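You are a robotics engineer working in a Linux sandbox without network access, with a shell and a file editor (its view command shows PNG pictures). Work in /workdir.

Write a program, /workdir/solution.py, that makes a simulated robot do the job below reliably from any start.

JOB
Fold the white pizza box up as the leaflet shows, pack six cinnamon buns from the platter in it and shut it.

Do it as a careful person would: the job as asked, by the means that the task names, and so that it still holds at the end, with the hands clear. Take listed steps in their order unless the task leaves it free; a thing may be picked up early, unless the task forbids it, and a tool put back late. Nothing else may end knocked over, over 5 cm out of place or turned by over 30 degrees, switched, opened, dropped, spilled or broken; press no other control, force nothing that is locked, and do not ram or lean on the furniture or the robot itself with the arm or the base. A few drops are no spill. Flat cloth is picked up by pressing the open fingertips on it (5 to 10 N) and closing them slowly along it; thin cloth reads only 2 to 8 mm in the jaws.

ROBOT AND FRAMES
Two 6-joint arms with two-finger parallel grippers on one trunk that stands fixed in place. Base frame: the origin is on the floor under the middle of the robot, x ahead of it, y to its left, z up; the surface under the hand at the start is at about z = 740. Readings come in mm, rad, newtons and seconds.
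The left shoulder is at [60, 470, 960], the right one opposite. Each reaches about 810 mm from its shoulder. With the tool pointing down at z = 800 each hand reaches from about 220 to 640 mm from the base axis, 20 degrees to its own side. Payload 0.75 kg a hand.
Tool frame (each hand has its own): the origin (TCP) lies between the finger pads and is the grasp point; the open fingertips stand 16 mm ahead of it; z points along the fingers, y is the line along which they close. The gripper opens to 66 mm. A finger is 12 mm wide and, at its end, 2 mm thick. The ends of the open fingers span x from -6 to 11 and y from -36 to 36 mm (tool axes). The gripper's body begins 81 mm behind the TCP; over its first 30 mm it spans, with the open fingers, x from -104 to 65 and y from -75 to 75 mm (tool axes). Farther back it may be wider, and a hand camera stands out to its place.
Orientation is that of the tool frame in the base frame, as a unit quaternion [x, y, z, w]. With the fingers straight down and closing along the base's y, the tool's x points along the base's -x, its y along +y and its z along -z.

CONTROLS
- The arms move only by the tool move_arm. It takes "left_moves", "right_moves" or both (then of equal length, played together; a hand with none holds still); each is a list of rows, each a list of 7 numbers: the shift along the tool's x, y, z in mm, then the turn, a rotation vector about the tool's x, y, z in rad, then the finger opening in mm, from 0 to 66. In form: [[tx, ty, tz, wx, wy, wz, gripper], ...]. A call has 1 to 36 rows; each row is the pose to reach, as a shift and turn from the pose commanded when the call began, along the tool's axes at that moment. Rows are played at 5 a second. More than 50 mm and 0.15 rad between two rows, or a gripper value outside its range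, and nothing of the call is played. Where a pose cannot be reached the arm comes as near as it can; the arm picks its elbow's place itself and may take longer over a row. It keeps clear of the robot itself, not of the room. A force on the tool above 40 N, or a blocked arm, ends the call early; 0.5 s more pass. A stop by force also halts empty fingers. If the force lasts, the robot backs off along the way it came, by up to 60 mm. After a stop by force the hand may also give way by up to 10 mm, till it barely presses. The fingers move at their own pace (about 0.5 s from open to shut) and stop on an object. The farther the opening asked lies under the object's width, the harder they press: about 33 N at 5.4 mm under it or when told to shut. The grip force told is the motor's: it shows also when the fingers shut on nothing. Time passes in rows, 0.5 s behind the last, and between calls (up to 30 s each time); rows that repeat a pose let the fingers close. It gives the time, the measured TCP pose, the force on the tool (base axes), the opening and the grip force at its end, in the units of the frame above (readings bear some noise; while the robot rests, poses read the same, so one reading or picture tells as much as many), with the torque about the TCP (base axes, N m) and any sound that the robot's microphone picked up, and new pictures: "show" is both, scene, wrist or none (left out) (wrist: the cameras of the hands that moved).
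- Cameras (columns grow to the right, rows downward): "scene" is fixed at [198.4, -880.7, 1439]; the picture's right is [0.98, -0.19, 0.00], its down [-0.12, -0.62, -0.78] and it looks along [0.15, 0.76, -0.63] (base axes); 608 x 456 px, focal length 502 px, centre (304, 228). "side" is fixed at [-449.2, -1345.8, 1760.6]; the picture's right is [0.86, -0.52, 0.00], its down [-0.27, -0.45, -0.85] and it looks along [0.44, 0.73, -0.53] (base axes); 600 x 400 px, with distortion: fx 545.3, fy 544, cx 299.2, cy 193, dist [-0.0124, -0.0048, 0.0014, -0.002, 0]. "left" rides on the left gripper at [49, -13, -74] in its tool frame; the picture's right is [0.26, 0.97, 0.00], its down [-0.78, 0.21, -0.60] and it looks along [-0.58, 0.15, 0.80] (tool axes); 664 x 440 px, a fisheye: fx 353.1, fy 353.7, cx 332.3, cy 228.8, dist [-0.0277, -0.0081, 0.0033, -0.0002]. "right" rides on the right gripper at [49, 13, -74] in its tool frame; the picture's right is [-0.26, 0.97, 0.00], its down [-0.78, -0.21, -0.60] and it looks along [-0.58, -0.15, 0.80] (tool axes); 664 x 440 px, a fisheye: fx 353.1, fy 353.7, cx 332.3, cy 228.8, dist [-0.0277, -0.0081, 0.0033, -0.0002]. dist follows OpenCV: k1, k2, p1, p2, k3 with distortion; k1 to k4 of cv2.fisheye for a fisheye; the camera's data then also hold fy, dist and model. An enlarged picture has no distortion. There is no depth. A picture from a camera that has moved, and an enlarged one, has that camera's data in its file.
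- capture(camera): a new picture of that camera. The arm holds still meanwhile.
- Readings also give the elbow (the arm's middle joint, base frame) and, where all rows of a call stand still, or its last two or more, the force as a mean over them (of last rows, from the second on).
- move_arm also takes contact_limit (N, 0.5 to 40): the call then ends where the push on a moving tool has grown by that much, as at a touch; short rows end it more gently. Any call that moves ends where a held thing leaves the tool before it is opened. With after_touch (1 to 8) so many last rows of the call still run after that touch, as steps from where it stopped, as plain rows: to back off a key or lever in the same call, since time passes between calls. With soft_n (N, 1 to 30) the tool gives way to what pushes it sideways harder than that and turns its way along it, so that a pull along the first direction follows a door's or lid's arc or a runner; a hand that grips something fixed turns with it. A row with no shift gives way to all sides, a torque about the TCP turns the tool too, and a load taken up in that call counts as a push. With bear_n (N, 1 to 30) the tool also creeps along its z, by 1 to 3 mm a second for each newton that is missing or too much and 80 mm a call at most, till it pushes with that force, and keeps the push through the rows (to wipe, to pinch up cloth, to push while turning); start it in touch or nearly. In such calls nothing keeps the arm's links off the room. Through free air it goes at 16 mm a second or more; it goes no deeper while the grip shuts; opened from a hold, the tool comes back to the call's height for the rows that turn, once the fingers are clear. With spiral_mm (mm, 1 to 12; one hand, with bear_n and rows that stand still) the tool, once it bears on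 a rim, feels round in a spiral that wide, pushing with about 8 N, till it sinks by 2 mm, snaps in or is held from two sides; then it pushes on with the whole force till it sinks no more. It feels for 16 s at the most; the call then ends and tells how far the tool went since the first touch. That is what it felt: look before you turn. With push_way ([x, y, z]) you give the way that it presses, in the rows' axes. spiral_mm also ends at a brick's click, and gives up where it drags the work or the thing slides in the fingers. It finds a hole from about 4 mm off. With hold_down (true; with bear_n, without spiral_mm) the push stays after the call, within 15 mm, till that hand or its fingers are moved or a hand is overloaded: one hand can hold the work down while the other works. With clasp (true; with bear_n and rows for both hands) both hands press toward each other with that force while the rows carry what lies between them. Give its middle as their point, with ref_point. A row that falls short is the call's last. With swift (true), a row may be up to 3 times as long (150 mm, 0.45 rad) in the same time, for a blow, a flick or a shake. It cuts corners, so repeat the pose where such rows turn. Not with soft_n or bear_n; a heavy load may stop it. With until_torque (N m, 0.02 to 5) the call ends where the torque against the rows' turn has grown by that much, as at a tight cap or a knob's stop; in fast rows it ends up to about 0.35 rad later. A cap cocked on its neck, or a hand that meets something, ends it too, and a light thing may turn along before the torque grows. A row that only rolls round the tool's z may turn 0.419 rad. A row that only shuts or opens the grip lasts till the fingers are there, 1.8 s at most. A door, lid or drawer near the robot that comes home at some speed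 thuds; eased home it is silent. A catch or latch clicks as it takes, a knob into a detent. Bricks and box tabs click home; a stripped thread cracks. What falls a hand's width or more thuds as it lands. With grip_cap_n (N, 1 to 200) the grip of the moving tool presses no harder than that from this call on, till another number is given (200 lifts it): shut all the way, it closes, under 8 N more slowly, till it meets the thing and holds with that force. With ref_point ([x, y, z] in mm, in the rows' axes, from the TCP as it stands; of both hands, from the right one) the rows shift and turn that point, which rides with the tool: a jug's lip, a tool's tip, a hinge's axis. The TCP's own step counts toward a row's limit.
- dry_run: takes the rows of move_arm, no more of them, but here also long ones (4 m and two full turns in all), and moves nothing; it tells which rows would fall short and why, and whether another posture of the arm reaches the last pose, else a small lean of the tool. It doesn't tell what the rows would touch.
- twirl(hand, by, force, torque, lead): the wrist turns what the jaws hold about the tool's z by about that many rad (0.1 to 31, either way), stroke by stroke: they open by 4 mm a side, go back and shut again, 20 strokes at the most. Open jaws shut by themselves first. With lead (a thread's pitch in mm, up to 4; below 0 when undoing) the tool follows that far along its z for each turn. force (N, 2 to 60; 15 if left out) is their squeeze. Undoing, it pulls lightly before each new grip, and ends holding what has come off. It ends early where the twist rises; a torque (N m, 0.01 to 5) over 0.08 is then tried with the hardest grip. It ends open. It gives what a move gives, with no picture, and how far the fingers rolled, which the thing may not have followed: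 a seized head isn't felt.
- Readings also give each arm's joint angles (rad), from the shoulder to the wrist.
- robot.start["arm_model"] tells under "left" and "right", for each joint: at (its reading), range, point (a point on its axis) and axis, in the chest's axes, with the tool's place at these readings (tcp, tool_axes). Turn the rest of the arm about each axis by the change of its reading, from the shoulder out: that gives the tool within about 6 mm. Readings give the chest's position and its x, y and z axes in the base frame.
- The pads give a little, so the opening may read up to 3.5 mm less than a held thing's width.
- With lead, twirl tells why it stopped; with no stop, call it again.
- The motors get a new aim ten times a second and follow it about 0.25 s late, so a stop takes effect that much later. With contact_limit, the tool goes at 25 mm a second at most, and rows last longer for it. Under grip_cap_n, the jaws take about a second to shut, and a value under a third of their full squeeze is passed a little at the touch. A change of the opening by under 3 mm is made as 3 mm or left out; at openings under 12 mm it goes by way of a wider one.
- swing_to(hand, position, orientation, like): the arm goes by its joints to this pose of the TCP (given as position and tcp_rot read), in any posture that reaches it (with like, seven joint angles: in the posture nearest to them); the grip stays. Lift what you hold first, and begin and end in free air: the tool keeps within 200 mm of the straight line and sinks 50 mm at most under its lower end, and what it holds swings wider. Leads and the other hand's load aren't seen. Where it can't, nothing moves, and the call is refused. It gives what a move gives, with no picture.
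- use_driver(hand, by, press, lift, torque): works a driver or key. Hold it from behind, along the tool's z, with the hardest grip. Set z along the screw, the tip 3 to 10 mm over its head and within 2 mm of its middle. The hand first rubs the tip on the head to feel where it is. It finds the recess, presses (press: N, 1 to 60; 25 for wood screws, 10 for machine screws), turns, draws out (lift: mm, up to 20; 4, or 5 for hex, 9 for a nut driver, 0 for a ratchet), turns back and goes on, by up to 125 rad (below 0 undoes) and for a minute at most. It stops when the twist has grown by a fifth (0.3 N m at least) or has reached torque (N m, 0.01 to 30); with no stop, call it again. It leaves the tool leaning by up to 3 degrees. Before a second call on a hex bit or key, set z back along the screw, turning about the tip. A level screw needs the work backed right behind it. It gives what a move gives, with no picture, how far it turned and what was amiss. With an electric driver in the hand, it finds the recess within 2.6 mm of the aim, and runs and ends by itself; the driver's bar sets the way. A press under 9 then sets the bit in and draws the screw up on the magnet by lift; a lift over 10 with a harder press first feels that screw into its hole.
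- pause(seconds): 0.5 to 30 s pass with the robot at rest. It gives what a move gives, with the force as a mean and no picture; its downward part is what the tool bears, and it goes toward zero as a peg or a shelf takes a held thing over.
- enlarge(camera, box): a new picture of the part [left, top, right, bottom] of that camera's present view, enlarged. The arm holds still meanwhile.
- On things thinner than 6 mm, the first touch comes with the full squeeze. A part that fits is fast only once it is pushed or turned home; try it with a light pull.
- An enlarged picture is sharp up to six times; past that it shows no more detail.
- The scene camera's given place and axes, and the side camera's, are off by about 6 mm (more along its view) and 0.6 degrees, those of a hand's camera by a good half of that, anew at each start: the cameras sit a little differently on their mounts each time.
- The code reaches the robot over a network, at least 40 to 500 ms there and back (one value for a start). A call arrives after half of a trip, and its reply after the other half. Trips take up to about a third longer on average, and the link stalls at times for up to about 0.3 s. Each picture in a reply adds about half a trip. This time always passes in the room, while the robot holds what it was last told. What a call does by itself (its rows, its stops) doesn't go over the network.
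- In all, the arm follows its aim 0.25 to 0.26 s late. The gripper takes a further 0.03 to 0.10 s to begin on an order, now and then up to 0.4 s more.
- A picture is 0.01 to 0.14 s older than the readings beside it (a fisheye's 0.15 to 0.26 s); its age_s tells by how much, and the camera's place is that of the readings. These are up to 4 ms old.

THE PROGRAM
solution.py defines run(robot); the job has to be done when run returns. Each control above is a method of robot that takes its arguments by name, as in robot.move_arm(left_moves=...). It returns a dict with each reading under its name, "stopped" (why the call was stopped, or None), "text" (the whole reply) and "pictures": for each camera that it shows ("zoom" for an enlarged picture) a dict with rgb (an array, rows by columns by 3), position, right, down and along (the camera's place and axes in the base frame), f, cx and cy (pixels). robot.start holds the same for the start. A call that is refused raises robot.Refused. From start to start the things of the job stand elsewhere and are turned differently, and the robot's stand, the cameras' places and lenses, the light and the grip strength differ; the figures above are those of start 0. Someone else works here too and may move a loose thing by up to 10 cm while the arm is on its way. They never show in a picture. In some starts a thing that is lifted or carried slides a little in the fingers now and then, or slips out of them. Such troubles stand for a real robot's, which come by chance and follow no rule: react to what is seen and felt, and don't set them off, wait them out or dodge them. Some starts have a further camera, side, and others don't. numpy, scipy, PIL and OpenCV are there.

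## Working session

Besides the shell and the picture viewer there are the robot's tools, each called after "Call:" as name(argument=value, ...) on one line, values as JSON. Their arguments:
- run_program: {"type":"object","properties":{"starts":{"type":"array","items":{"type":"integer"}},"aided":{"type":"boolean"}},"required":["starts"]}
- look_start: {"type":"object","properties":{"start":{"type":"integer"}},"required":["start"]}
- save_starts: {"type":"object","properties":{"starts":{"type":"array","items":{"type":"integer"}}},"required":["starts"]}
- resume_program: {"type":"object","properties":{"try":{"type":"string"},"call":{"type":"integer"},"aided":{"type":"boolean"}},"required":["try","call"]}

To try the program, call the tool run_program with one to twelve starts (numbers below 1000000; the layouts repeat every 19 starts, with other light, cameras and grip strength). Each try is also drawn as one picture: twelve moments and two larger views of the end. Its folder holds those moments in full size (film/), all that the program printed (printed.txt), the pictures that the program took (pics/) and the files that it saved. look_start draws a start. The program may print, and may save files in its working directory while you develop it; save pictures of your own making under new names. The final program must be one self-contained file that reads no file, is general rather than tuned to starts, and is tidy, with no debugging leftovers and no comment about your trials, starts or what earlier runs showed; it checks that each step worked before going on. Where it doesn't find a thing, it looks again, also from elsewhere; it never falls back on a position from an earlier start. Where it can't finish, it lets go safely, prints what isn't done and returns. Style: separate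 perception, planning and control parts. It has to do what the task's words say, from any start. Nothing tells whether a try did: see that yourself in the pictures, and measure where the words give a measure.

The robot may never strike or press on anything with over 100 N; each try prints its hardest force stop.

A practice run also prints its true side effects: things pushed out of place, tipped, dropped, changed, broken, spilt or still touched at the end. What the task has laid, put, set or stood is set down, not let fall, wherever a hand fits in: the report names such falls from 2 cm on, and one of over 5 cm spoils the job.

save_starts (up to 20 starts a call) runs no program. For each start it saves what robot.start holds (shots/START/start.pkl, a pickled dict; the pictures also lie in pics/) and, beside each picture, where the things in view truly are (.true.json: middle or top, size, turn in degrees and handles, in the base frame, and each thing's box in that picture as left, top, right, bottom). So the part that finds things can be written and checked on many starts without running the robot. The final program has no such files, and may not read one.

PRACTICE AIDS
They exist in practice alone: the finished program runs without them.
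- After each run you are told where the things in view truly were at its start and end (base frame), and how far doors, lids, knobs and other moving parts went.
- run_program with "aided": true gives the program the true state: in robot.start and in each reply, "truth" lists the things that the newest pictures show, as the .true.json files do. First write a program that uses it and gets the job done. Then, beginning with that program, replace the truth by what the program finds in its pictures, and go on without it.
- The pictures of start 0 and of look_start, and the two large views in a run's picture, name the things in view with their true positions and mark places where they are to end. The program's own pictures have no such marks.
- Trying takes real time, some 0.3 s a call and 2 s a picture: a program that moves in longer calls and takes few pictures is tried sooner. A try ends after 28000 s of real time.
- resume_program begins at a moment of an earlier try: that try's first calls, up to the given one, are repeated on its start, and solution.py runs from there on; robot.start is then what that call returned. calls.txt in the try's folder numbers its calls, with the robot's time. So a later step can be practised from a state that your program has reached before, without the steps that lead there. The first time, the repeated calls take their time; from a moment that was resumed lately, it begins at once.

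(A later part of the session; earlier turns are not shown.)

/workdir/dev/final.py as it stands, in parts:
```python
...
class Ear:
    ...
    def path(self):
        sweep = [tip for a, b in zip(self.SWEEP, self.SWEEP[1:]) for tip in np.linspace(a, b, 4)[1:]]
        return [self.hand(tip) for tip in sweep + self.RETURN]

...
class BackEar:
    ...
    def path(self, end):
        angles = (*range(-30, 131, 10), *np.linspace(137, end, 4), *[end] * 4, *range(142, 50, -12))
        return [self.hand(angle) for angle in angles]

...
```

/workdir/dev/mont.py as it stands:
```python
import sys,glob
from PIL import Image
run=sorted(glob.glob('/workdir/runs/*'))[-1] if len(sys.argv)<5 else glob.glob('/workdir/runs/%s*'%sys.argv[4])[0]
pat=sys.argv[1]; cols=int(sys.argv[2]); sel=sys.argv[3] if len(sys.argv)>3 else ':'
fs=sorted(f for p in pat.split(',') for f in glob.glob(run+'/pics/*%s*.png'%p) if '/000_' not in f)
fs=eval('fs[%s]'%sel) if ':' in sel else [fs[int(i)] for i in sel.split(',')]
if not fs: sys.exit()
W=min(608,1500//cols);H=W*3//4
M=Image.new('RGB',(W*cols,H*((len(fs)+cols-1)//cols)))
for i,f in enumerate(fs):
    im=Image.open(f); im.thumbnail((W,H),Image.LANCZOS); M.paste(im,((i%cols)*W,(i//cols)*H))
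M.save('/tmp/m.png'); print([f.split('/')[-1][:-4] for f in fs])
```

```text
truly, at the start (base frame, mm): white pizza box middle [358.0, -183.0, 741.0], turned -164.0 degrees; cinnamon bun middle [266.0, 183.0, 762.0], turned 91.0 degrees; white pizza box inside top [358.0, -185.0, 743.0], turned -164.0 degrees; cinnamon bun middle [351.0, 184.0, 762.0], turned -135.0 degrees; cinnamon bun middle [438.0, 102.0, 762.0], turned 66.0 degrees; cinnamon bun middle [353.0, 101.0, 762.0], turned -68.0 degrees; cinnamon bun middle [268.0, 99.0, 762.0], turned 158.0 degrees; cinnamon bun middle [436.0, 186.0, 762.0], turned -1.0 degrees; white pizza box front wall middle [327.0, -74.0, 741.0], turned to -0.0 degrees (shut 90.0, open 0.0); white pizza box wall top middle [319.0, -45.0, 741.0], turned to -0.0 degrees (shut 90.0, open 0.0); white pizza box inner wall middle [311.0, -17.0, 741.0], turned to -0.0 degrees (shut 90.0, open 0.0); white pizza box left front ear middle [451.0, -40.0, 741.0], turned to -0.0 degrees (shut 90.0, open 0.0); white pizza box right front ear middle [204.0, -109.0, 741.0], turned to -0.0 degrees (shut 90.0, open 0.0); white pizza box left side middle [481.0, -149.0, 741.0], turned to 0.0 degrees (shut 90.0, open 0.0); white pizza box right side middle [234.0, -218.0, 741.0], turned to 0.0 degrees (shut 90.0, open 0.0); platter middle [352.0, 143.0, 745.0], turned -89.0 degrees
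truly, at the end (base frame, mm): white pizza box middle [322.0, -65.0, 741.0], turned -168.0 degrees; cinnamon bun middle [387.0, -92.0, 755.0], turned 157.0 degrees; white pizza box inside top [323.0, -67.0, 743.0], turned -168.0 degrees; cinnamon bun middle [273.0, -115.0, 755.0], turned -153.0 degrees; cinnamon bun middle [331.0, -102.0, 755.0], turned -143.0 degrees; cinnamon bun middle [372.0, -27.0, 755.0], turned 34.0 degrees; cinnamon bun middle [258.0, -53.0, 755.0], turned -93.0 degrees; cinnamon bun middle [315.0, -39.0, 755.0], turned 77.0 degrees; platter middle [352.0, 143.0, 745.0], turned -89.0 degrees; white pizza box wall top middle [304.0, 16.0, 795.0], turned to 79.1 degrees (shut 90.0, open 0.0); white pizza box left front ear middle [375.0, 32.0, 768.0], turned to 89.6 degrees (shut 90.0, open 0.0); white pizza box front wall middle [304.0, 20.0, 768.0], turned to 89.6 degrees (shut 90.0, open 0.0); white pizza box inner wall middle [305.0, 13.0, 770.0], turned to 100.0 degrees (shut 90.0, open 0.0); white pizza box lid flap middle [306.0, 9.0, 772.0], turned to 88.5 degrees (shut 90.0, open 0.0); white pizza box right front ear middle [234.0, 1.0, 768.0], turned to 89.6 degrees (shut 90.0, open 0.0); white pizza box lid middle [324.0, -71.0, 794.0], turned to 91.5 degrees (shut 90.0, open 0.0)
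truly, parts that move: white pizza box front wall turns from 90 (shut) to 0 (open) degrees: -0 at the start, -0.1 to 91.6 on the way, 89.6 at the end; white pizza box wall top turns from 90 (shut) to 0 (open) degrees: -0 at the start, -0.6 to 80.4 on the way, 79.1 at the end; white pizza box inner wall turns from 90 (shut) to 0 (open) degrees: -0 at the start, -0 to 152.8 on the way, 100 at the end; white pizza box left front ear turns from 90 (shut) to 0 (open) degrees: -0 at the start, -25.4 to 98.1 on the way, 89.6 at the end; white pizza box right front ear turns from 90 (shut) to 0 (open) degrees: -0 at the start, -18.9 to 97.7 on the way, 89.6 at the end; white pizza box left side turns from 90 (shut) to 0 (open) degrees: 0 at the start, 0 to 144.8 on the way, 88.8 at the end; white pizza box right side turns from 90 (shut) to 0 (open) degrees: 0 at the start, 0 to 143.2 on the way, 88.8 at the end; white pizza box back wall turns from 90 (shut) to 0 (open) degrees: -0 at the start, -0.1 to 90.5 on the way, 88.6 at the end
Done: find the blank
Done: clear the blank
Done: fold the sides up
Done: turn the front ears in
Done: crease the inner wall
Done: crease the front wall
Done: lock the front wall
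Done: turn the back ears in
Done: fold the lid's wings
Done: fold the lid's flap
Done: raise the back wall
Done: pack the buns
Done: shut the lid

start 335: the program ran to its end; ended at 1644 s after 1014 calls; force stops 3, the hardest at 40 N; side effects: none; picture: runs/124_start335/film.png
truly, at the start (base frame, mm): white pizza box middle [437.0, -229.0, 741.0], turned -178.0 degrees; cinnamon bun middle [392.0, 38.0, 762.0], turned 165.0 degrees; white pizza box inside top [437.0, -231.0, 743.0], turned -178.0 degrees; cinnamon bun middle [561.0, 63.0, 762.0], turned 73.0 degrees; cinnamon bun middle [476.0, 50.0, 762.0], turned -61.0 degrees; cinnamon bun middle [548.0, 146.0, 762.0], turned 6.0 degrees; cinnamon bun middle [380.0, 121.0, 762.0], turned 98.0 degrees; cinnamon bun middle [464.0, 133.0, 762.0], turned -128.0 degrees; white pizza box right front ear middle [305.0, -122.0, 741.0], turned to -0.0 degrees (shut 90.0, open 0.0); platter middle [470.0, 92.0, 745.0], turned -82.0 degrees; white pizza box front wall middle [433.0, -116.0, 741.0], turned to -0.0 degrees (shut 90.0, open 0.0); white pizza box wall top middle [432.0, -86.0, 741.0], turned to -0.0 degrees (shut 90.0, open 0.0); white pizza box right side middle [309.0, -234.0, 741.0], turned to 0.0 degrees (shut 90.0, open 0.0); white pizza box inner wall middle [431.0, -57.0, 741.0], turned to -0.0 degrees (shut 90.0, open 0.0); white pizza box right back ear middle [314.0, -347.0, 741.0], turned to 0.0 degrees (shut 90.0, open 0.0); white pizza box left front ear middle [561.0, -112.0, 741.0], turned to -0.0 degrees (shut 90.0, open 0.0)
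truly, at the end (base frame, mm): white pizza box middle [310.0, -100.0, 741.0], turned -180.0 degrees; cinnamon bun middle [368.0, -135.0, 755.0], turned 135.0 degrees; white pizza box inside top [310.0, -101.0, 743.0], turned -180.0 degrees; cinnamon bun middle [252.0, -137.0, 755.0], turned 176.0 degrees; cinnamon bun middle [307.0, -137.0, 755.0], turned 173.0 degrees; cinnamon bun middle [367.0, -71.0, 755.0], turned -20.0 degrees; cinnamon bun middle [249.0, -75.0, 755.0], turned -135.0 degrees; cinnamon bun middle [309.0, -71.0, 755.0], turned 68.0 degrees; white pizza box wall top middle [309.0, -16.0, 795.0], turned to 82.7 degrees (shut 90.0, open 0.0); platter middle [470.0, 92.0, 745.0], turned -82.0 degrees; white pizza box front wall middle [309.0, -13.0, 768.0], turned to 89.5 degrees (shut 90.0, open 0.0); white pizza box inner wall middle [309.0, -20.0, 769.0], turned to 96.5 degrees (shut 90.0, open 0.0); white pizza box left front ear middle [382.0, -16.0, 768.0], turned to 89.6 degrees (shut 90.0, open 0.0); white pizza box lid flap middle [309.0, -23.0, 772.0], turned to 89.7 degrees (shut 90.0, open 0.0); white pizza box right front ear middle [237.0, -17.0, 768.0], turned to 89.6 degrees (shut 90.0, open 0.0); white pizza box lid middle [310.0, -105.0, 794.0], turned to 90.4 degrees (shut 90.0, open 0.0)
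truly, parts that move: white pizza box right front ear turns from 90 (shut) to 0 (open) degrees: -0 at the start, -10.6 to 101.5 on the way, 89.6 at the end; white pizza box front wall turns from 90 (shut) to 0 (open) degrees: -0 at the start, -0.1 to 93 on the way, 89.5 at the end; white pizza box wall top turns from 90 (shut) to 0 (open) degrees: -0 at the start, -0.5 to 83.9 on the way, 82.7 at the end; white pizza box right side turns from 90 (shut) to 0 (open) degrees: 0 at the start, 0 to 139.1 on the way, 88.9 at the end; white pizza box inner wall turns from 90 (shut) to 0 (open) degrees: -0 at the start, -0 to 152.8 on the way, 96.5 at the end; white pizza box right back ear turns from 90 (shut) to 0 (open) degrees: 0 at the start, -10.5 to 90.1 on the way, 89.5 at the end; white pizza box left front ear turns from 90 (shut) to 0 (open) degrees: -0 at the start, -23.6 to 101.3 on the way, 89.6 at the end; white pizza box back wall turns from 90 (shut) to 0 (open) degrees: -0 at the start, -0.4 to 90.5 on the way, 89.8 at the end
Done: find the blank
Done: clear the blank
Done: fold the sides up
Done: turn the front ears in
Done: crease the inner wall
Done: crease the front wall
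Done: lock the front wall
Done: turn the back ears in
Done: fold the lid's wings
Done: fold the lid's flap
Done: raise the back wall
Done: pack the buns
Done: shut the lid

start 336: the program ran to its end; ended at 1941 s after 1089 calls; force stops 2, the hardest at 50 N; side effects: none; picture: runs/124_start336/film.png
truly, at the start (base frame, mm): white pizza box middle [374.0, -222.0, 741.0], turned -180.0 degrees; cinnamon bun middle [458.0, 181.0, 762.0], turned -6.0 degrees; white pizza box inside top [374.0, -223.0, 743.0], turned -180.0 degrees; cinnamon bun middle [288.0, 195.0, 762.0], turned 86.0 degrees; cinnamon bun middle [366.0, 104.0, 762.0], turned -73.0 degrees; cinnamon bun middle [451.0, 98.0, 762.0], turned 61.0 degrees; cinnamon bun middle [282.0, 111.0, 762.0], turned 153.0 degrees; cinnamon bun middle [373.0, 188.0, 762.0], turned -140.0 degrees; platter middle [370.0, 146.0, 745.0], turned -94.0 degrees; white pizza box front wall middle [374.0, -108.0, 741.0], turned to -0.0 degrees (shut 90.0, open 0.0); white pizza box right front ear middle [246.0, -109.0, 741.0], turned to -0.0 degrees (shut 90.0, open 0.0); white pizza box wall top middle [374.0, -78.0, 741.0], turned to -0.0 degrees (shut 90.0, open 0.0); white pizza box right side middle [246.0, -222.0, 741.0], turned to 0.0 degrees (shut 90.0, open 0.0); white pizza box inner wall middle [374.0, -49.0, 741.0], turned to -0.0 degrees (shut 90.0, open 0.0); white pizza box left front ear middle [502.0, -109.0, 741.0], turned to -0.0 degrees (shut 90.0, open 0.0); white pizza box back wall middle [374.0, -335.0, 741.0], turned to -0.0 degrees (shut 90.0, open 0.0)
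truly, at the end (base frame, mm): white pizza box middle [338.0, -83.0, 741.0], turned 180.0 degrees; white pizza box inside top [338.0, -84.0, 743.0], turned 180.0 degrees; cinnamon bun middle [276.0, -122.0, 755.0], turned 169.0 degrees; cinnamon bun middle [335.0, -121.0, 755.0], turned -169.0 degrees; cinnamon bun middle [394.0, -56.0, 755.0], turned -58.0 degrees; cinnamon bun middle [277.0, -58.0, 755.0], turned -75.0 degrees; cinnamon bun middle [334.0, -57.0, 755.0], turned 58.0 degrees; platter middle [370.0, 146.0, 745.0], turned -94.0 degrees; white pizza box wall top middle [338.0, 1.0, 795.0], turned to 84.9 degrees (shut 90.0, open 0.0); white pizza box front wall middle [338.0, 4.0, 768.0], turned to 89.5 degrees (shut 90.0, open 0.0); white pizza box inner wall middle [338.0, -3.0, 769.0], turned to 94.3 degrees (shut 90.0, open 0.0); white pizza box lid flap middle [338.0, -7.0, 772.0], turned to 87.2 degrees (shut 90.0, open 0.0); white pizza box left front ear middle [410.0, 0.0, 768.0], turned to 89.6 degrees (shut 90.0, open 0.0); white pizza box right front ear middle [265.0, 1.0, 768.0], turned to 89.6 degrees (shut 90.0, open 0.0); white pizza box lid middle [338.0, -90.0, 794.0], turned to 92.6 degrees (shut 90.0, open 0.0); white pizza box left lid wing middle [434.0, -87.0, 773.0], turned to 91.2 degrees (shut 90.0, open 0.0)
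truly, parts that move: white pizza box front wall turns from 90 (shut) to 0 (open) degrees: -0 at the start, -0.1 to 93.9 on the way, 89.5 at the end; white pizza box right front ear turns from 90 (shut) to 0 (open) degrees: -0 at the start, -15.1 to 106.1 on the way, 89.6 at the end; white pizza box wall top turns from 90 (shut) to 0 (open) degrees: -0 at the start, -0.3 to 86.1 on the way, 84.9 at the end; white pizza box right side turns from 90 (shut) to 0 (open) degrees: 0 at the start, 0 to 141 on the way, 89 at the end; white pizza box inner wall turns from 90 (shut) to 0 (open) degrees: -0 at the start, -0 to 153.2 on the way, 94.3 at the end; white pizza box left front ear turns from 90 (shut) to 0 (open) degrees: -0 at the start, -20.5 to 117.5 on the way, 89.6 at the end; white pizza box back wall turns from 90 (shut) to 0 (open) degrees: -0 at the start, -0.1 to 90.5 on the way, 87.6 at the end; white pizza box right back ear turns from 90 (shut) to 0 (open) degrees: 0 at the start, -15.3 to 90 on the way, 89.4 at the end
Done: find the blank
Done: clear the blank
Done: fold the sides up
Done: turn the front ears in
Done: crease the inner wall
Done: crease the front wall
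Done: lock the front wall
Done: turn the back ears in
Done: fold the lid's wings
Done: fold the lid's flap
Done: raise the back wall
Done: pack the buns
Done: shut the lid

start 337: the program ran to its end; ended at 1790 s after 1080 calls; force stops 3, the hardest at 40 N; side effects: none; picture: runs/124_start337/film.png
truly, at the start (base frame, mm): white pizza box middle [373.0, -169.0, 741.0], turned 176.0 degrees; cinnamon bun middle [265.0, 77.0, 762.0], turned 173.0 degrees; white pizza box inside top [373.0, -170.0, 743.0], turned 176.0 degrees; cinnamon bun middle [429.0, 124.0, 762.0], turned 81.0 degrees; cinnamon bun middle [347.0, 101.0, 762.0], turned -53.0 degrees; cinnamon bun middle [324.0, 181.0, 762.0], turned -120.0 degrees; cinnamon bun middle [405.0, 205.0, 762.0], turned 14.0 degrees; cinnamon bun middle [242.0, 157.0, 762.0], turned 106.0 degrees; white pizza box front wall middle [380.0, -55.0, 741.0], turned to -0.0 degrees (shut 90.0, open 0.0); white pizza box wall top middle [382.0, -26.0, 741.0], turned to -0.0 degrees (shut 90.0, open 0.0); white pizza box right side middle [245.0, -160.0, 741.0], turned to 0.0 degrees (shut 90.0, open 0.0); white pizza box right front ear middle [252.0, -48.0, 741.0], turned to -0.0 degrees (shut 90.0, open 0.0); white pizza box inner wall middle [384.0, 4.0, 741.0], turned to -0.0 degrees (shut 90.0, open 0.0); white pizza box back wall middle [365.0, -282.0, 741.0], turned to -0.0 degrees (shut 90.0, open 0.0); white pizza box left side middle [501.0, -177.0, 741.0], turned to 0.0 degrees (shut 90.0, open 0.0); white pizza box left front ear middle [508.0, -65.0, 741.0], turned to -0.0 degrees (shut 90.0, open 0.0)
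truly, at the end (base frame, mm): white pizza box middle [332.0, -90.0, 741.0], turned -175.0 degrees; cinnamon bun middle [395.0, -124.0, 755.0], turned -159.0 degrees; white pizza box inside top [332.0, -92.0, 743.0], turned -175.0 degrees; cinnamon bun middle [280.0, -132.0, 755.0], turned -111.0 degrees; cinnamon bun middle [338.0, -130.0, 755.0], turned 42.0 degrees; cinnamon bun middle [387.0, -59.0, 755.0], turned -105.0 degrees; cinnamon bun middle [272.0, -73.0, 755.0], turned -84.0 degrees; cinnamon bun middle [329.0, -69.0, 755.0], turned 99.0 degrees; platter middle [335.0, 141.0, 745.0], turned -74.0 degrees; white pizza box wall top middle [325.0, -7.0, 795.0], turned to 83.1 degrees (shut 90.0, open 0.0); white pizza box front wall middle [324.0, -4.0, 768.0], turned to 89.5 degrees (shut 90.0, open 0.0); white pizza box left front ear middle [397.0, 0.0, 768.0], turned to 89.6 degrees (shut 90.0, open 0.0); white pizza box lid flap middle [325.0, -15.0, 773.0], turned to 87.7 degrees (shut 90.0, open 0.0); white pizza box inner wall middle [325.0, -11.0, 769.0], turned to 96.1 degrees (shut 90.0, open 0.0); white pizza box right front ear middle [252.0, -14.0, 768.0], turned to 89.6 degrees (shut 90.0, open 0.0); white pizza box lid middle [333.0, -97.0, 795.0], turned to 92.0 degrees (shut 90.0, open 0.0)
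truly, parts that move: white pizza box front wall turns from 90 (shut) to 0 (open) degrees: -0 at the start, -0.1 to 91.4 on the way, 89.5 at the end; white pizza box wall top turns from 90 (shut) to 0 (open) degrees: -0 at the start, -1.6 to 84.4 on the way, 83.1 at the end; white pizza box right side turns from 90 (shut) to 0 (open) degrees: 0 at the start, 0 to 142.8 on the way, 88.9 at the end; white pizza box right front ear turns from 90 (shut) to 0 (open) degrees: -0 at the start, -20.7 to 95.7 on the way, 89.6 at the end; white pizza box inner wall turns from 90 (shut) to 0 (open) degrees: -0 at the start, -0 to 153.4 on the way, 96.1 at the end; white pizza box back wall turns from 90 (shut) to 0 (open) degrees: -0 at the start, -0.5 to 90.5 on the way, 87.7 at the end; white pizza box left side turns from 90 (shut) to 0 (open) degrees: 0 at the start, 0 to 145.1 on the way, 89 at the end; white pizza box left front ear turns from 90 (shut) to 0 (open) degrees: -0 at the start, -24.5 to 95.5 on the way, 89.6 at the end
Done: find the blank
Done: clear the blank
Done: fold the sides up
Done: turn the front ears in
Done: crease the inner wall
Done: crease the front wall
Done: lock the front wall
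Done: turn the back ears in
Done: fold the lid's wings
Done: fold the lid's flap
Done: raise the back wall
Done: pack the buns
Done: shut the lid
```

```bash
cd /workdir; cat /tmp/mont.py; ls runs/124_start327/pics | tail -14; ls runs/124_start327
```

```text
import glob,os,cv2,numpy as np
A=[];B=[]
for s in range(300,312):
    fs=sorted(glob.glob('runs/118_start%d/pics/*.png'%s),key=lambda f:int(os.path.basename(f).split('_')[0]))
    side=[f.endswith('left.png') for f in fs]
    # end of the last long run of left-only pictures = the end of packing
    run=0;end=None
    for i,l in enumerate(side):
        run=run+1 if l else 0
        if run>12: end=i
    for L,f in ((A,fs[end]),(B,fs[-1])):
        im=cv2.resize(cv2.imread(f),(442,293),interpolation=cv2.INTER_AREA)
        cv2.putText(im,'%d %s'%(s,os.path.basename(f)[:-4]),(5,285),0,0.55,(0,255,0),2); L.append(im)
for L,n in ((A,'packed'),(B,'shut')):
    cv2.imwrite('/tmp/%s.png'%n,np.vstack([np.hstack(L[i:i+4]) for i in (0,4,8)]))
960_left.json
960_left.png
964_left.json
964_left.png
968_left.json
968_left.png
987_left.json
987_left.png
990_left.json
990_left.png
994_left.json
994_left.png
996_left.json
996_left.png
calls.txt
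film
film.png
pics
printed.txt
solution.py
```

```bash
cd /workdir && cat > dev/mont.py <<'E'
import glob,os,sys,cv2,numpy as np
A=[];B=[]
for d in sorted(glob.glob('runs/%s_start*'%sys.argv[1])):
    fs=sorted(glob.glob(d+'/pics/*.png'),key=lambda f:int(os.path.basename(f).split('_')[0]))
    side=[f.endswith('left.png') for f in fs]
    run=0;end=None
    for i,l in enumerate(side):
        run=run+1 if l else 0
        if run>12: end=i
    for L,f in ((A,fs[end]),(B,fs[-1])):
        im=cv2.resize(cv2.imread(f),(442,293),interpolation=cv2.INTER_AREA)
        cv2.putText(im,'%s %s'%(d[-3:],os.path.basename(f)[:-4]),(5,285),0,0.55,(0,255,0),2); L.append(im)
    print(d[-3:],'pictures after packing:',len(fs)-1-end)
for L,n in ((A,'packed'),(B,'shut')):
    while len(L)%4: L.append(L[0]*0)
    cv2.imwrite('/tmp/%s%s.png'%(n,sys.argv[1]),np.vstack([np.hstack(L[i:i+4]) for i in range(0,len(L),4)]))
E
python3 dev/mont.py 124
```

```text
326 pictures after packing: 2
327 pictures after packing: 2
328 pictures after packing: 2
329 pictures after packing: 2
330 pictures after packing: 2
331 pictures after packing: 2
332 pictures after packing: 2
333 pictures after packing: 2
334 pictures after packing: 2
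335 pictures after packing: 2
336 pictures after packing: 2
337 pictures after packing: 2
```

View /tmp/packed124.png

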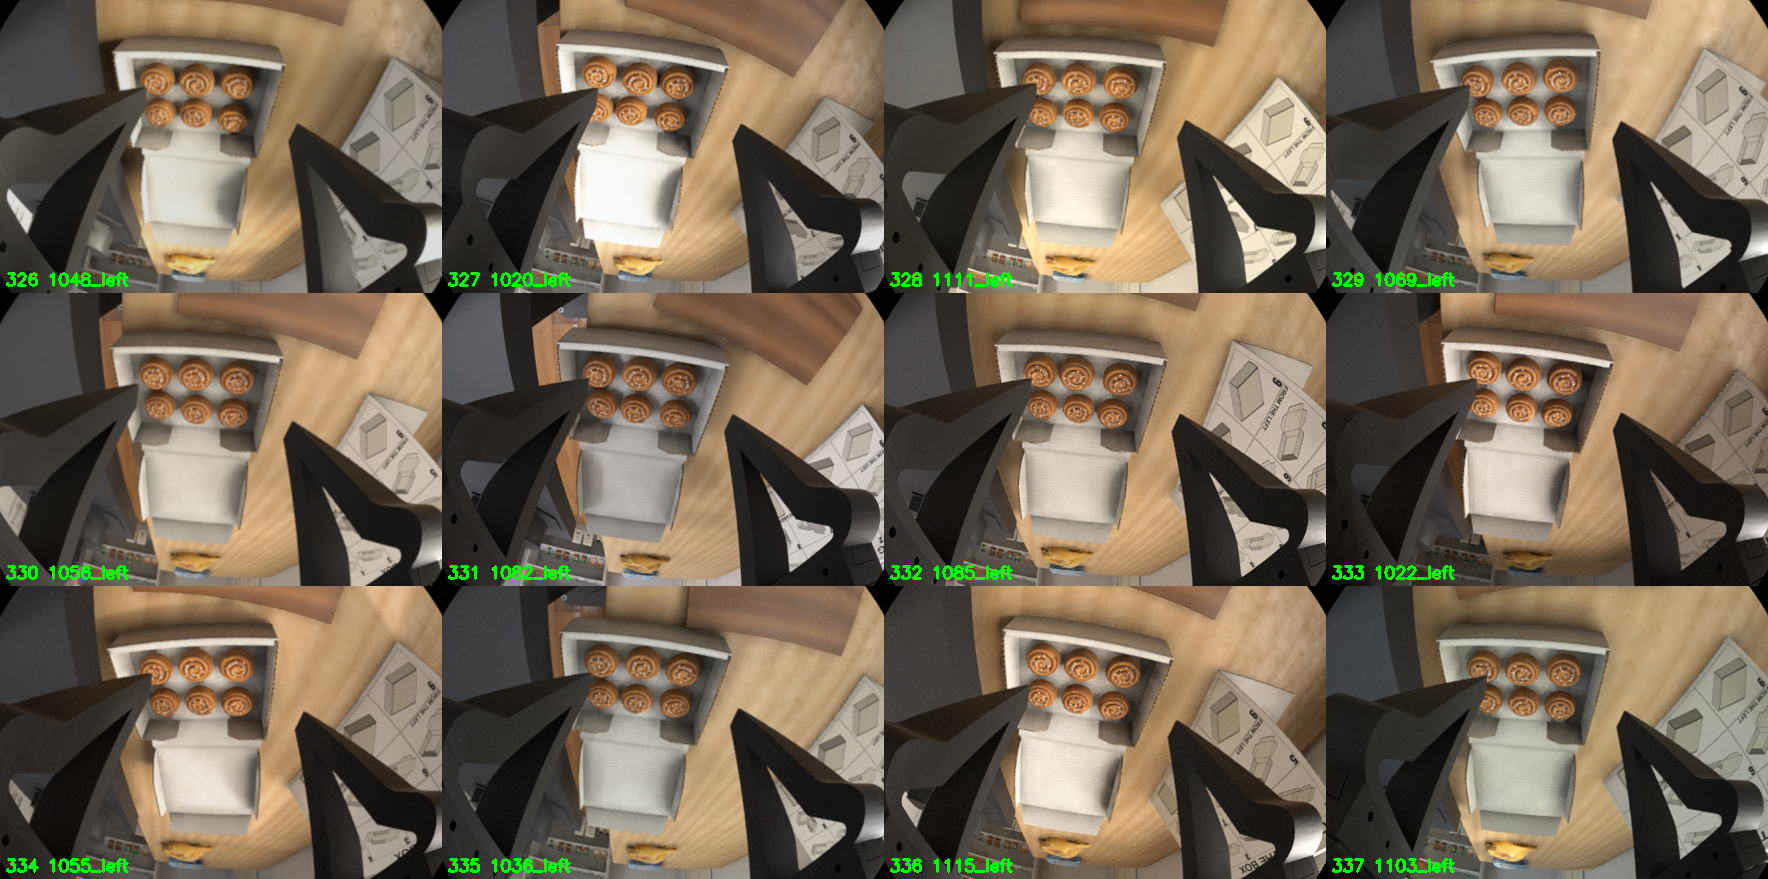

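View /tmp/shut124.png

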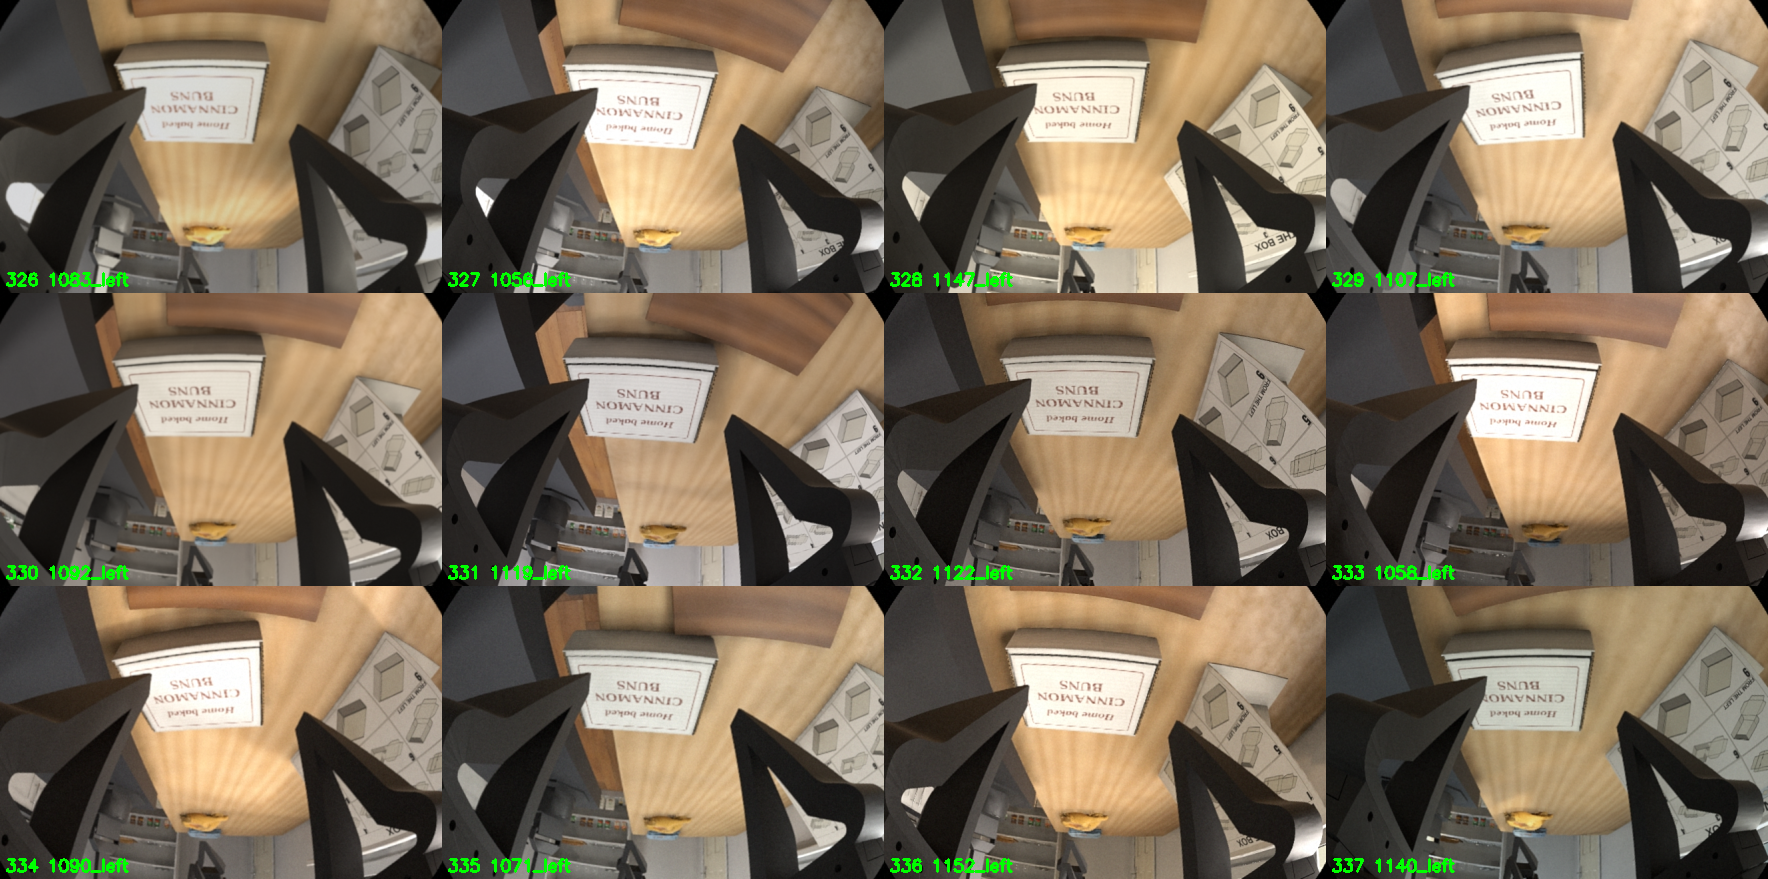

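```bash
cd /workdir; cmp solution.py dev/final_124.py && echo same
```

```text
same
```

Call:
run_program(starts=[319,320,321,322,323,324,325,41007,73312,250001,612345,987654], aided=false)

```text
start 319: the program ran to its end; ended at 1596 s after 1018 calls; force stops 2, the hardest at 40 N; side effects: none; picture: runs/125_start319/film.png
truly, at the start (base frame, mm): white pizza box middle [472.0, -254.0, 741.0], turned 180.0 degrees; cinnamon bun middle [544.0, 149.0, 762.0], turned 7.0 degrees; white pizza box inside top [472.0, -255.0, 743.0], turned 180.0 degrees; cinnamon bun middle [460.0, 136.0, 762.0], turned -127.0 degrees; cinnamon bun middle [376.0, 123.0, 762.0], turned 99.0 degrees; cinnamon bun middle [473.0, 53.0, 762.0], turned -60.0 degrees; cinnamon bun middle [389.0, 40.0, 762.0], turned 166.0 degrees; cinnamon bun middle [557.0, 66.0, 762.0], turned 74.0 degrees; white pizza box right side middle [344.0, -253.0, 741.0], turned to 0.0 degrees (shut 90.0, open 0.0); white pizza box right front ear middle [345.0, -141.0, 741.0], turned to -0.0 degrees (shut 90.0, open 0.0); white pizza box front wall middle [473.0, -140.0, 741.0], turned to -0.0 degrees (shut 90.0, open 0.0); platter middle [466.0, 94.0, 745.0], turned -81.0 degrees; white pizza box wall top middle [473.0, -111.0, 741.0], turned to -0.0 degrees (shut 90.0, open 0.0); white pizza box inner wall middle [473.0, -81.0, 741.0], turned to -0.0 degrees (shut 90.0, open 0.0); white pizza box right back ear middle [344.0, -366.0, 741.0], turned to 0.0 degrees (shut 90.0, open 0.0); white pizza box back wall middle [472.0, -367.0, 741.0], turned to -0.0 degrees (shut 90.0, open 0.0)
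truly, at the end (base frame, mm): white pizza box middle [312.0, -94.0, 741.0], turned -180.0 degrees; cinnamon bun middle [372.0, -132.0, 755.0], turned 133.0 degrees; white pizza box inside top [312.0, -95.0, 743.0], turned -180.0 degrees; cinnamon bun middle [255.0, -131.0, 755.0], turned 154.0 degrees; cinnamon bun middle [312.0, -135.0, 755.0], turned 174.0 degrees; cinnamon bun middle [369.0, -67.0, 755.0], turned -20.0 degrees; cinnamon bun middle [258.0, -70.0, 755.0], turned -135.0 degrees; cinnamon bun middle [313.0, -79.0, 755.0], turned 67.0 degrees; white pizza box wall top middle [312.0, -10.0, 795.0], turned to 85.3 degrees (shut 90.0, open 0.0); platter middle [466.0, 97.0, 745.0], turned -82.0 degrees; white pizza box front wall middle [312.0, -7.0, 768.0], turned to 89.5 degrees (shut 90.0, open 0.0); white pizza box lid flap middle [312.0, -17.0, 772.0], turned to 90.4 degrees (shut 90.0, open 0.0); white pizza box left front ear middle [384.0, -10.0, 768.0], turned to 89.6 degrees (shut 90.0, open 0.0); white pizza box inner wall middle [312.0, -14.0, 769.0], turned to 93.9 degrees (shut 90.0, open 0.0); white pizza box right front ear middle [239.0, -11.0, 768.0], turned to 89.6 degrees (shut 90.0, open 0.0); white pizza box lid middle [312.0, -98.0, 794.0], turned to 89.9 degrees (shut 90.0, open 0.0)
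truly, parts that move: white pizza box right side turns from 90 (shut) to 0 (open) degrees: 0 at the start, 0 to 138.4 on the way, 89 at the end; white pizza box right front ear turns from 90 (shut) to 0 (open) degrees: -0 at the start, -9.7 to 100.6 on the way, 89.6 at the end; white pizza box front wall turns from 90 (shut) to 0 (open) degrees: -0 at the start, -0.1 to 91.7 on the way, 89.5 at the end; white pizza box wall top turns from 90 (shut) to 0 (open) degrees: -0 at the start, -0.4 to 86.7 on the way, 85.3 at the end; white pizza box inner wall turns from 90 (shut) to 0 (open) degrees: -0 at the start, -0 to 153.6 on the way, 93.9 at the end; white pizza box right back ear turns from 90 (shut) to 0 (open) degrees: 0 at the start, -9.6 to 90.1 on the way, 89.8 at the end; white pizza box back wall turns from 90 (shut) to 0 (open) degrees: -0 at the start, -0.3 to 90.5 on the way, 90.3 at the end; white pizza box left side turns from 90 (shut) to 0 (open) degrees: 0 at the start, 0 to 143.5 on the way, 89 at the end
Done: find the blank
Done: clear the blank
Done: fold the sides up
Done: turn the front ears in
Done: crease the inner wall
Done: crease the front wall
Done: lock the front wall
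Done: turn the back ears in
Done: fold the lid's wings
Done: fold the lid's flap
Done: raise the back wall
Done: pack the buns
Done: shut the lid

start 320: the program ran to its end; ended at 1685 s after 1084 calls; force stops 3, the hardest at 51 N; side effects: none; picture: runs/125_start320/film.png
truly, at the start (base frame, mm): white pizza box middle [428.0, -155.0, 741.0], turned -165.0 degrees; cinnamon bun middle [543.0, 98.0, 762.0], turned 61.0 degrees; white pizza box inside top [428.0, -157.0, 743.0], turned -165.0 degrees; cinnamon bun middle [549.0, 182.0, 762.0], turned -6.0 degrees; cinnamon bun middle [379.0, 193.0, 762.0], turned 86.0 degrees; cinnamon bun middle [464.0, 188.0, 762.0], turned -140.0 degrees; cinnamon bun middle [403.0, -67.0, 755.0], turned 157.0 degrees; cinnamon bun middle [459.0, 104.0, 762.0], turned -73.0 degrees; white pizza box right front ear middle [275.0, -80.0, 741.0], turned to 0.0 degrees (shut 90.0, open 0.0); white pizza box right side middle [304.0, -188.0, 741.0], turned to 0.0 degrees (shut 90.0, open 0.0); white pizza box front wall middle [399.0, -46.0, 741.0], turned to 0.0 degrees (shut 90.0, open 0.0); white pizza box wall top middle [391.0, -17.0, 741.0], turned to 0.0 degrees (shut 90.0, open 0.0); white pizza box inner wall middle [383.0, 11.0, 741.0], turned to -0.0 degrees (shut 90.0, open 0.0); white pizza box right back ear middle [333.0, -297.0, 741.0], turned to 0.0 degrees (shut 90.0, open 0.0); white pizza box back wall middle [457.0, -265.0, 741.0], turned to -0.0 degrees (shut 90.0, open 0.0); platter middle [461.0, 146.0, 745.0], turned -94.0 degrees
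truly, at the end (base frame, mm): white pizza box middle [323.0, -73.0, 741.0], turned -179.0 degrees; cinnamon bun middle [264.0, -114.0, 755.0], turned 94.0 degrees; white pizza box inside top [323.0, -75.0, 743.0], turned -179.0 degrees; cinnamon bun middle [382.0, -110.0, 755.0], turned 110.0 degrees; cinnamon bun middle [322.0, -110.0, 755.0], turned -134.0 degrees; cinnamon bun middle [379.0, -46.0, 755.0], turned -72.0 degrees; cinnamon bun middle [263.0, -47.0, 755.0], turned -94.0 degrees; cinnamon bun middle [320.0, -48.0, 755.0], turned 56.0 degrees; white pizza box wall top middle [322.0, 11.0, 795.0], turned to 85.0 degrees (shut 90.0, open 0.0); platter middle [461.0, 146.0, 745.0], turned -94.0 degrees; white pizza box front wall middle [322.0, 14.0, 768.0], turned to 89.5 degrees (shut 90.0, open 0.0); white pizza box lid flap middle [322.0, 3.0, 773.0], turned to 90.2 degrees (shut 90.0, open 0.0); white pizza box inner wall middle [322.0, 7.0, 769.0], turned to 94.2 degrees (shut 90.0, open 0.0); white pizza box left front ear middle [395.0, 11.0, 768.0], turned to 89.6 degrees (shut 90.0, open 0.0); white pizza box right front ear middle [250.0, 10.0, 768.0], turned to 89.6 degrees (shut 90.0, open 0.0); white pizza box lid middle [323.0, -78.0, 795.0], turned to 89.9 degrees (shut 90.0, open 0.0)
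truly, parts that move: white pizza box right front ear turns from 90 (shut) to 0 (open) degrees: 0 at the start, -21.4 to 96.9 on the way, 89.6 at the end; white pizza box right side turns from 90 (shut) to 0 (open) degrees: 0 at the start, 0 to 143.8 on the way, 89 at the end; white pizza box front wall turns from 90 (shut) to 0 (open) degrees: 0 at the start, -0.1 to 91.9 on the way, 89.5 at the end; white pizza box wall top turns from 90 (shut) to 0 (open) degrees: 0 at the start, -0.5 to 86.3 on the way, 85 at the end; white pizza box inner wall turns from 90 (shut) to 0 (open) degrees: -0 at the start, -0 to 152.3 on the way, 94.2 at the end; white pizza box right back ear turns from 90 (shut) to 0 (open) degrees: 0 at the start, -21.6 to 90 on the way, 89.6 at the end; white pizza box back wall turns from 90 (shut) to 0 (open) degrees: -0 at the start, -0.2 to 90.5 on the way, 90 at the end; white pizza box left side turns from 90 (shut) to 0 (open) degrees: 0 at the start, 0 to 139.2 on the way, 89 at the end
Done: find the blank
Done: clear the blank
Done: fold the sides up
Done: turn the front ears in
Done: crease the inner wall
Done: crease the front wall
Done: lock the front wall
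Done: turn the back ears in
Done: fold the lid's wings
Done: fold the lid's flap
Done: raise the back wall
Done: pack the buns
Done: shut the lid

start 321: the program ran to its end; ended at 1716 s after 1067 calls; force stops 5, the hardest at 49 N; side effects: none; picture: runs/125_start321/film.png
truly, at the start (base frame, mm): white pizza box middle [399.0, -274.0, 741.0], turned 145.0 degrees; cinnamon bun middle [320.0, 142.0, 762.0], turned 90.0 degrees; white pizza box inside top [398.0, -275.0, 743.0], turned 145.0 degrees; cinnamon bun middle [320.0, 58.0, 762.0], turned 157.0 degrees; cinnamon bun middle [490.0, 142.0, 762.0], turned -2.0 degrees; cinnamon bun middle [405.0, 58.0, 762.0], turned -69.0 degrees; cinnamon bun middle [490.0, 58.0, 762.0], turned 65.0 degrees; cinnamon bun middle [405.0, 142.0, 762.0], turned -136.0 degrees; white pizza box right front ear middle [358.0, -109.0, 741.0], turned to -0.0 degrees (shut 90.0, open 0.0); white pizza box front wall middle [463.0, -181.0, 741.0], turned to -0.0 degrees (shut 90.0, open 0.0); white pizza box right side middle [293.0, -201.0, 741.0], turned to 0.0 degrees (shut 90.0, open 0.0); white pizza box wall top middle [480.0, -156.0, 741.0], turned to -0.0 degrees (shut 90.0, open 0.0); white pizza box inner wall middle [497.0, -132.0, 741.0], turned to -0.0 degrees (shut 90.0, open 0.0); platter middle [405.0, 100.0, 745.0], turned -90.0 degrees; white pizza box right back ear middle [230.0, -294.0, 741.0], turned to 0.0 degrees (shut 90.0, open 0.0); white pizza box left front ear middle [568.0, -254.0, 741.0], turned to -0.0 degrees (shut 90.0, open 0.0)
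truly, at the end (base frame, mm): white pizza box middle [325.0, -94.0, 741.0], turned -176.0 degrees; cinnamon bun middle [388.0, -131.0, 755.0], turned 144.0 degrees; white pizza box inside top [325.0, -95.0, 743.0], turned -176.0 degrees; cinnamon bun middle [265.0, -135.0, 755.0], turned -175.0 degrees; cinnamon bun middle [325.0, -134.0, 755.0], turned -154.0 degrees; cinnamon bun middle [379.0, -66.0, 755.0], turned -74.0 degrees; cinnamon bun middle [265.0, -73.0, 755.0], turned -80.0 degrees; cinnamon bun middle [319.0, -68.0, 755.0], turned 67.0 degrees; platter middle [405.0, 100.0, 745.0], turned -90.0 degrees; white pizza box wall top middle [319.0, -10.0, 795.0], turned to 84.3 degrees (shut 90.0, open 0.0); white pizza box front wall middle [319.0, -7.0, 768.0], turned to 89.5 degrees (shut 90.0, open 0.0); white pizza box left front ear middle [391.0, -5.0, 768.0], turned to 89.6 degrees (shut 90.0, open 0.0); white pizza box inner wall middle [319.0, -14.0, 769.0], turned to 94.8 degrees (shut 90.0, open 0.0); white pizza box lid flap middle [319.0, -19.0, 766.0], turned to 85.2 degrees (shut 90.0, open 0.0); white pizza box right front ear middle [247.0, -16.0, 768.0], turned to 89.6 degrees (shut 90.0, open 0.0); white pizza box lid middle [325.0, -101.0, 791.0], turned to 94.6 degrees (shut 90.0, open 0.0)
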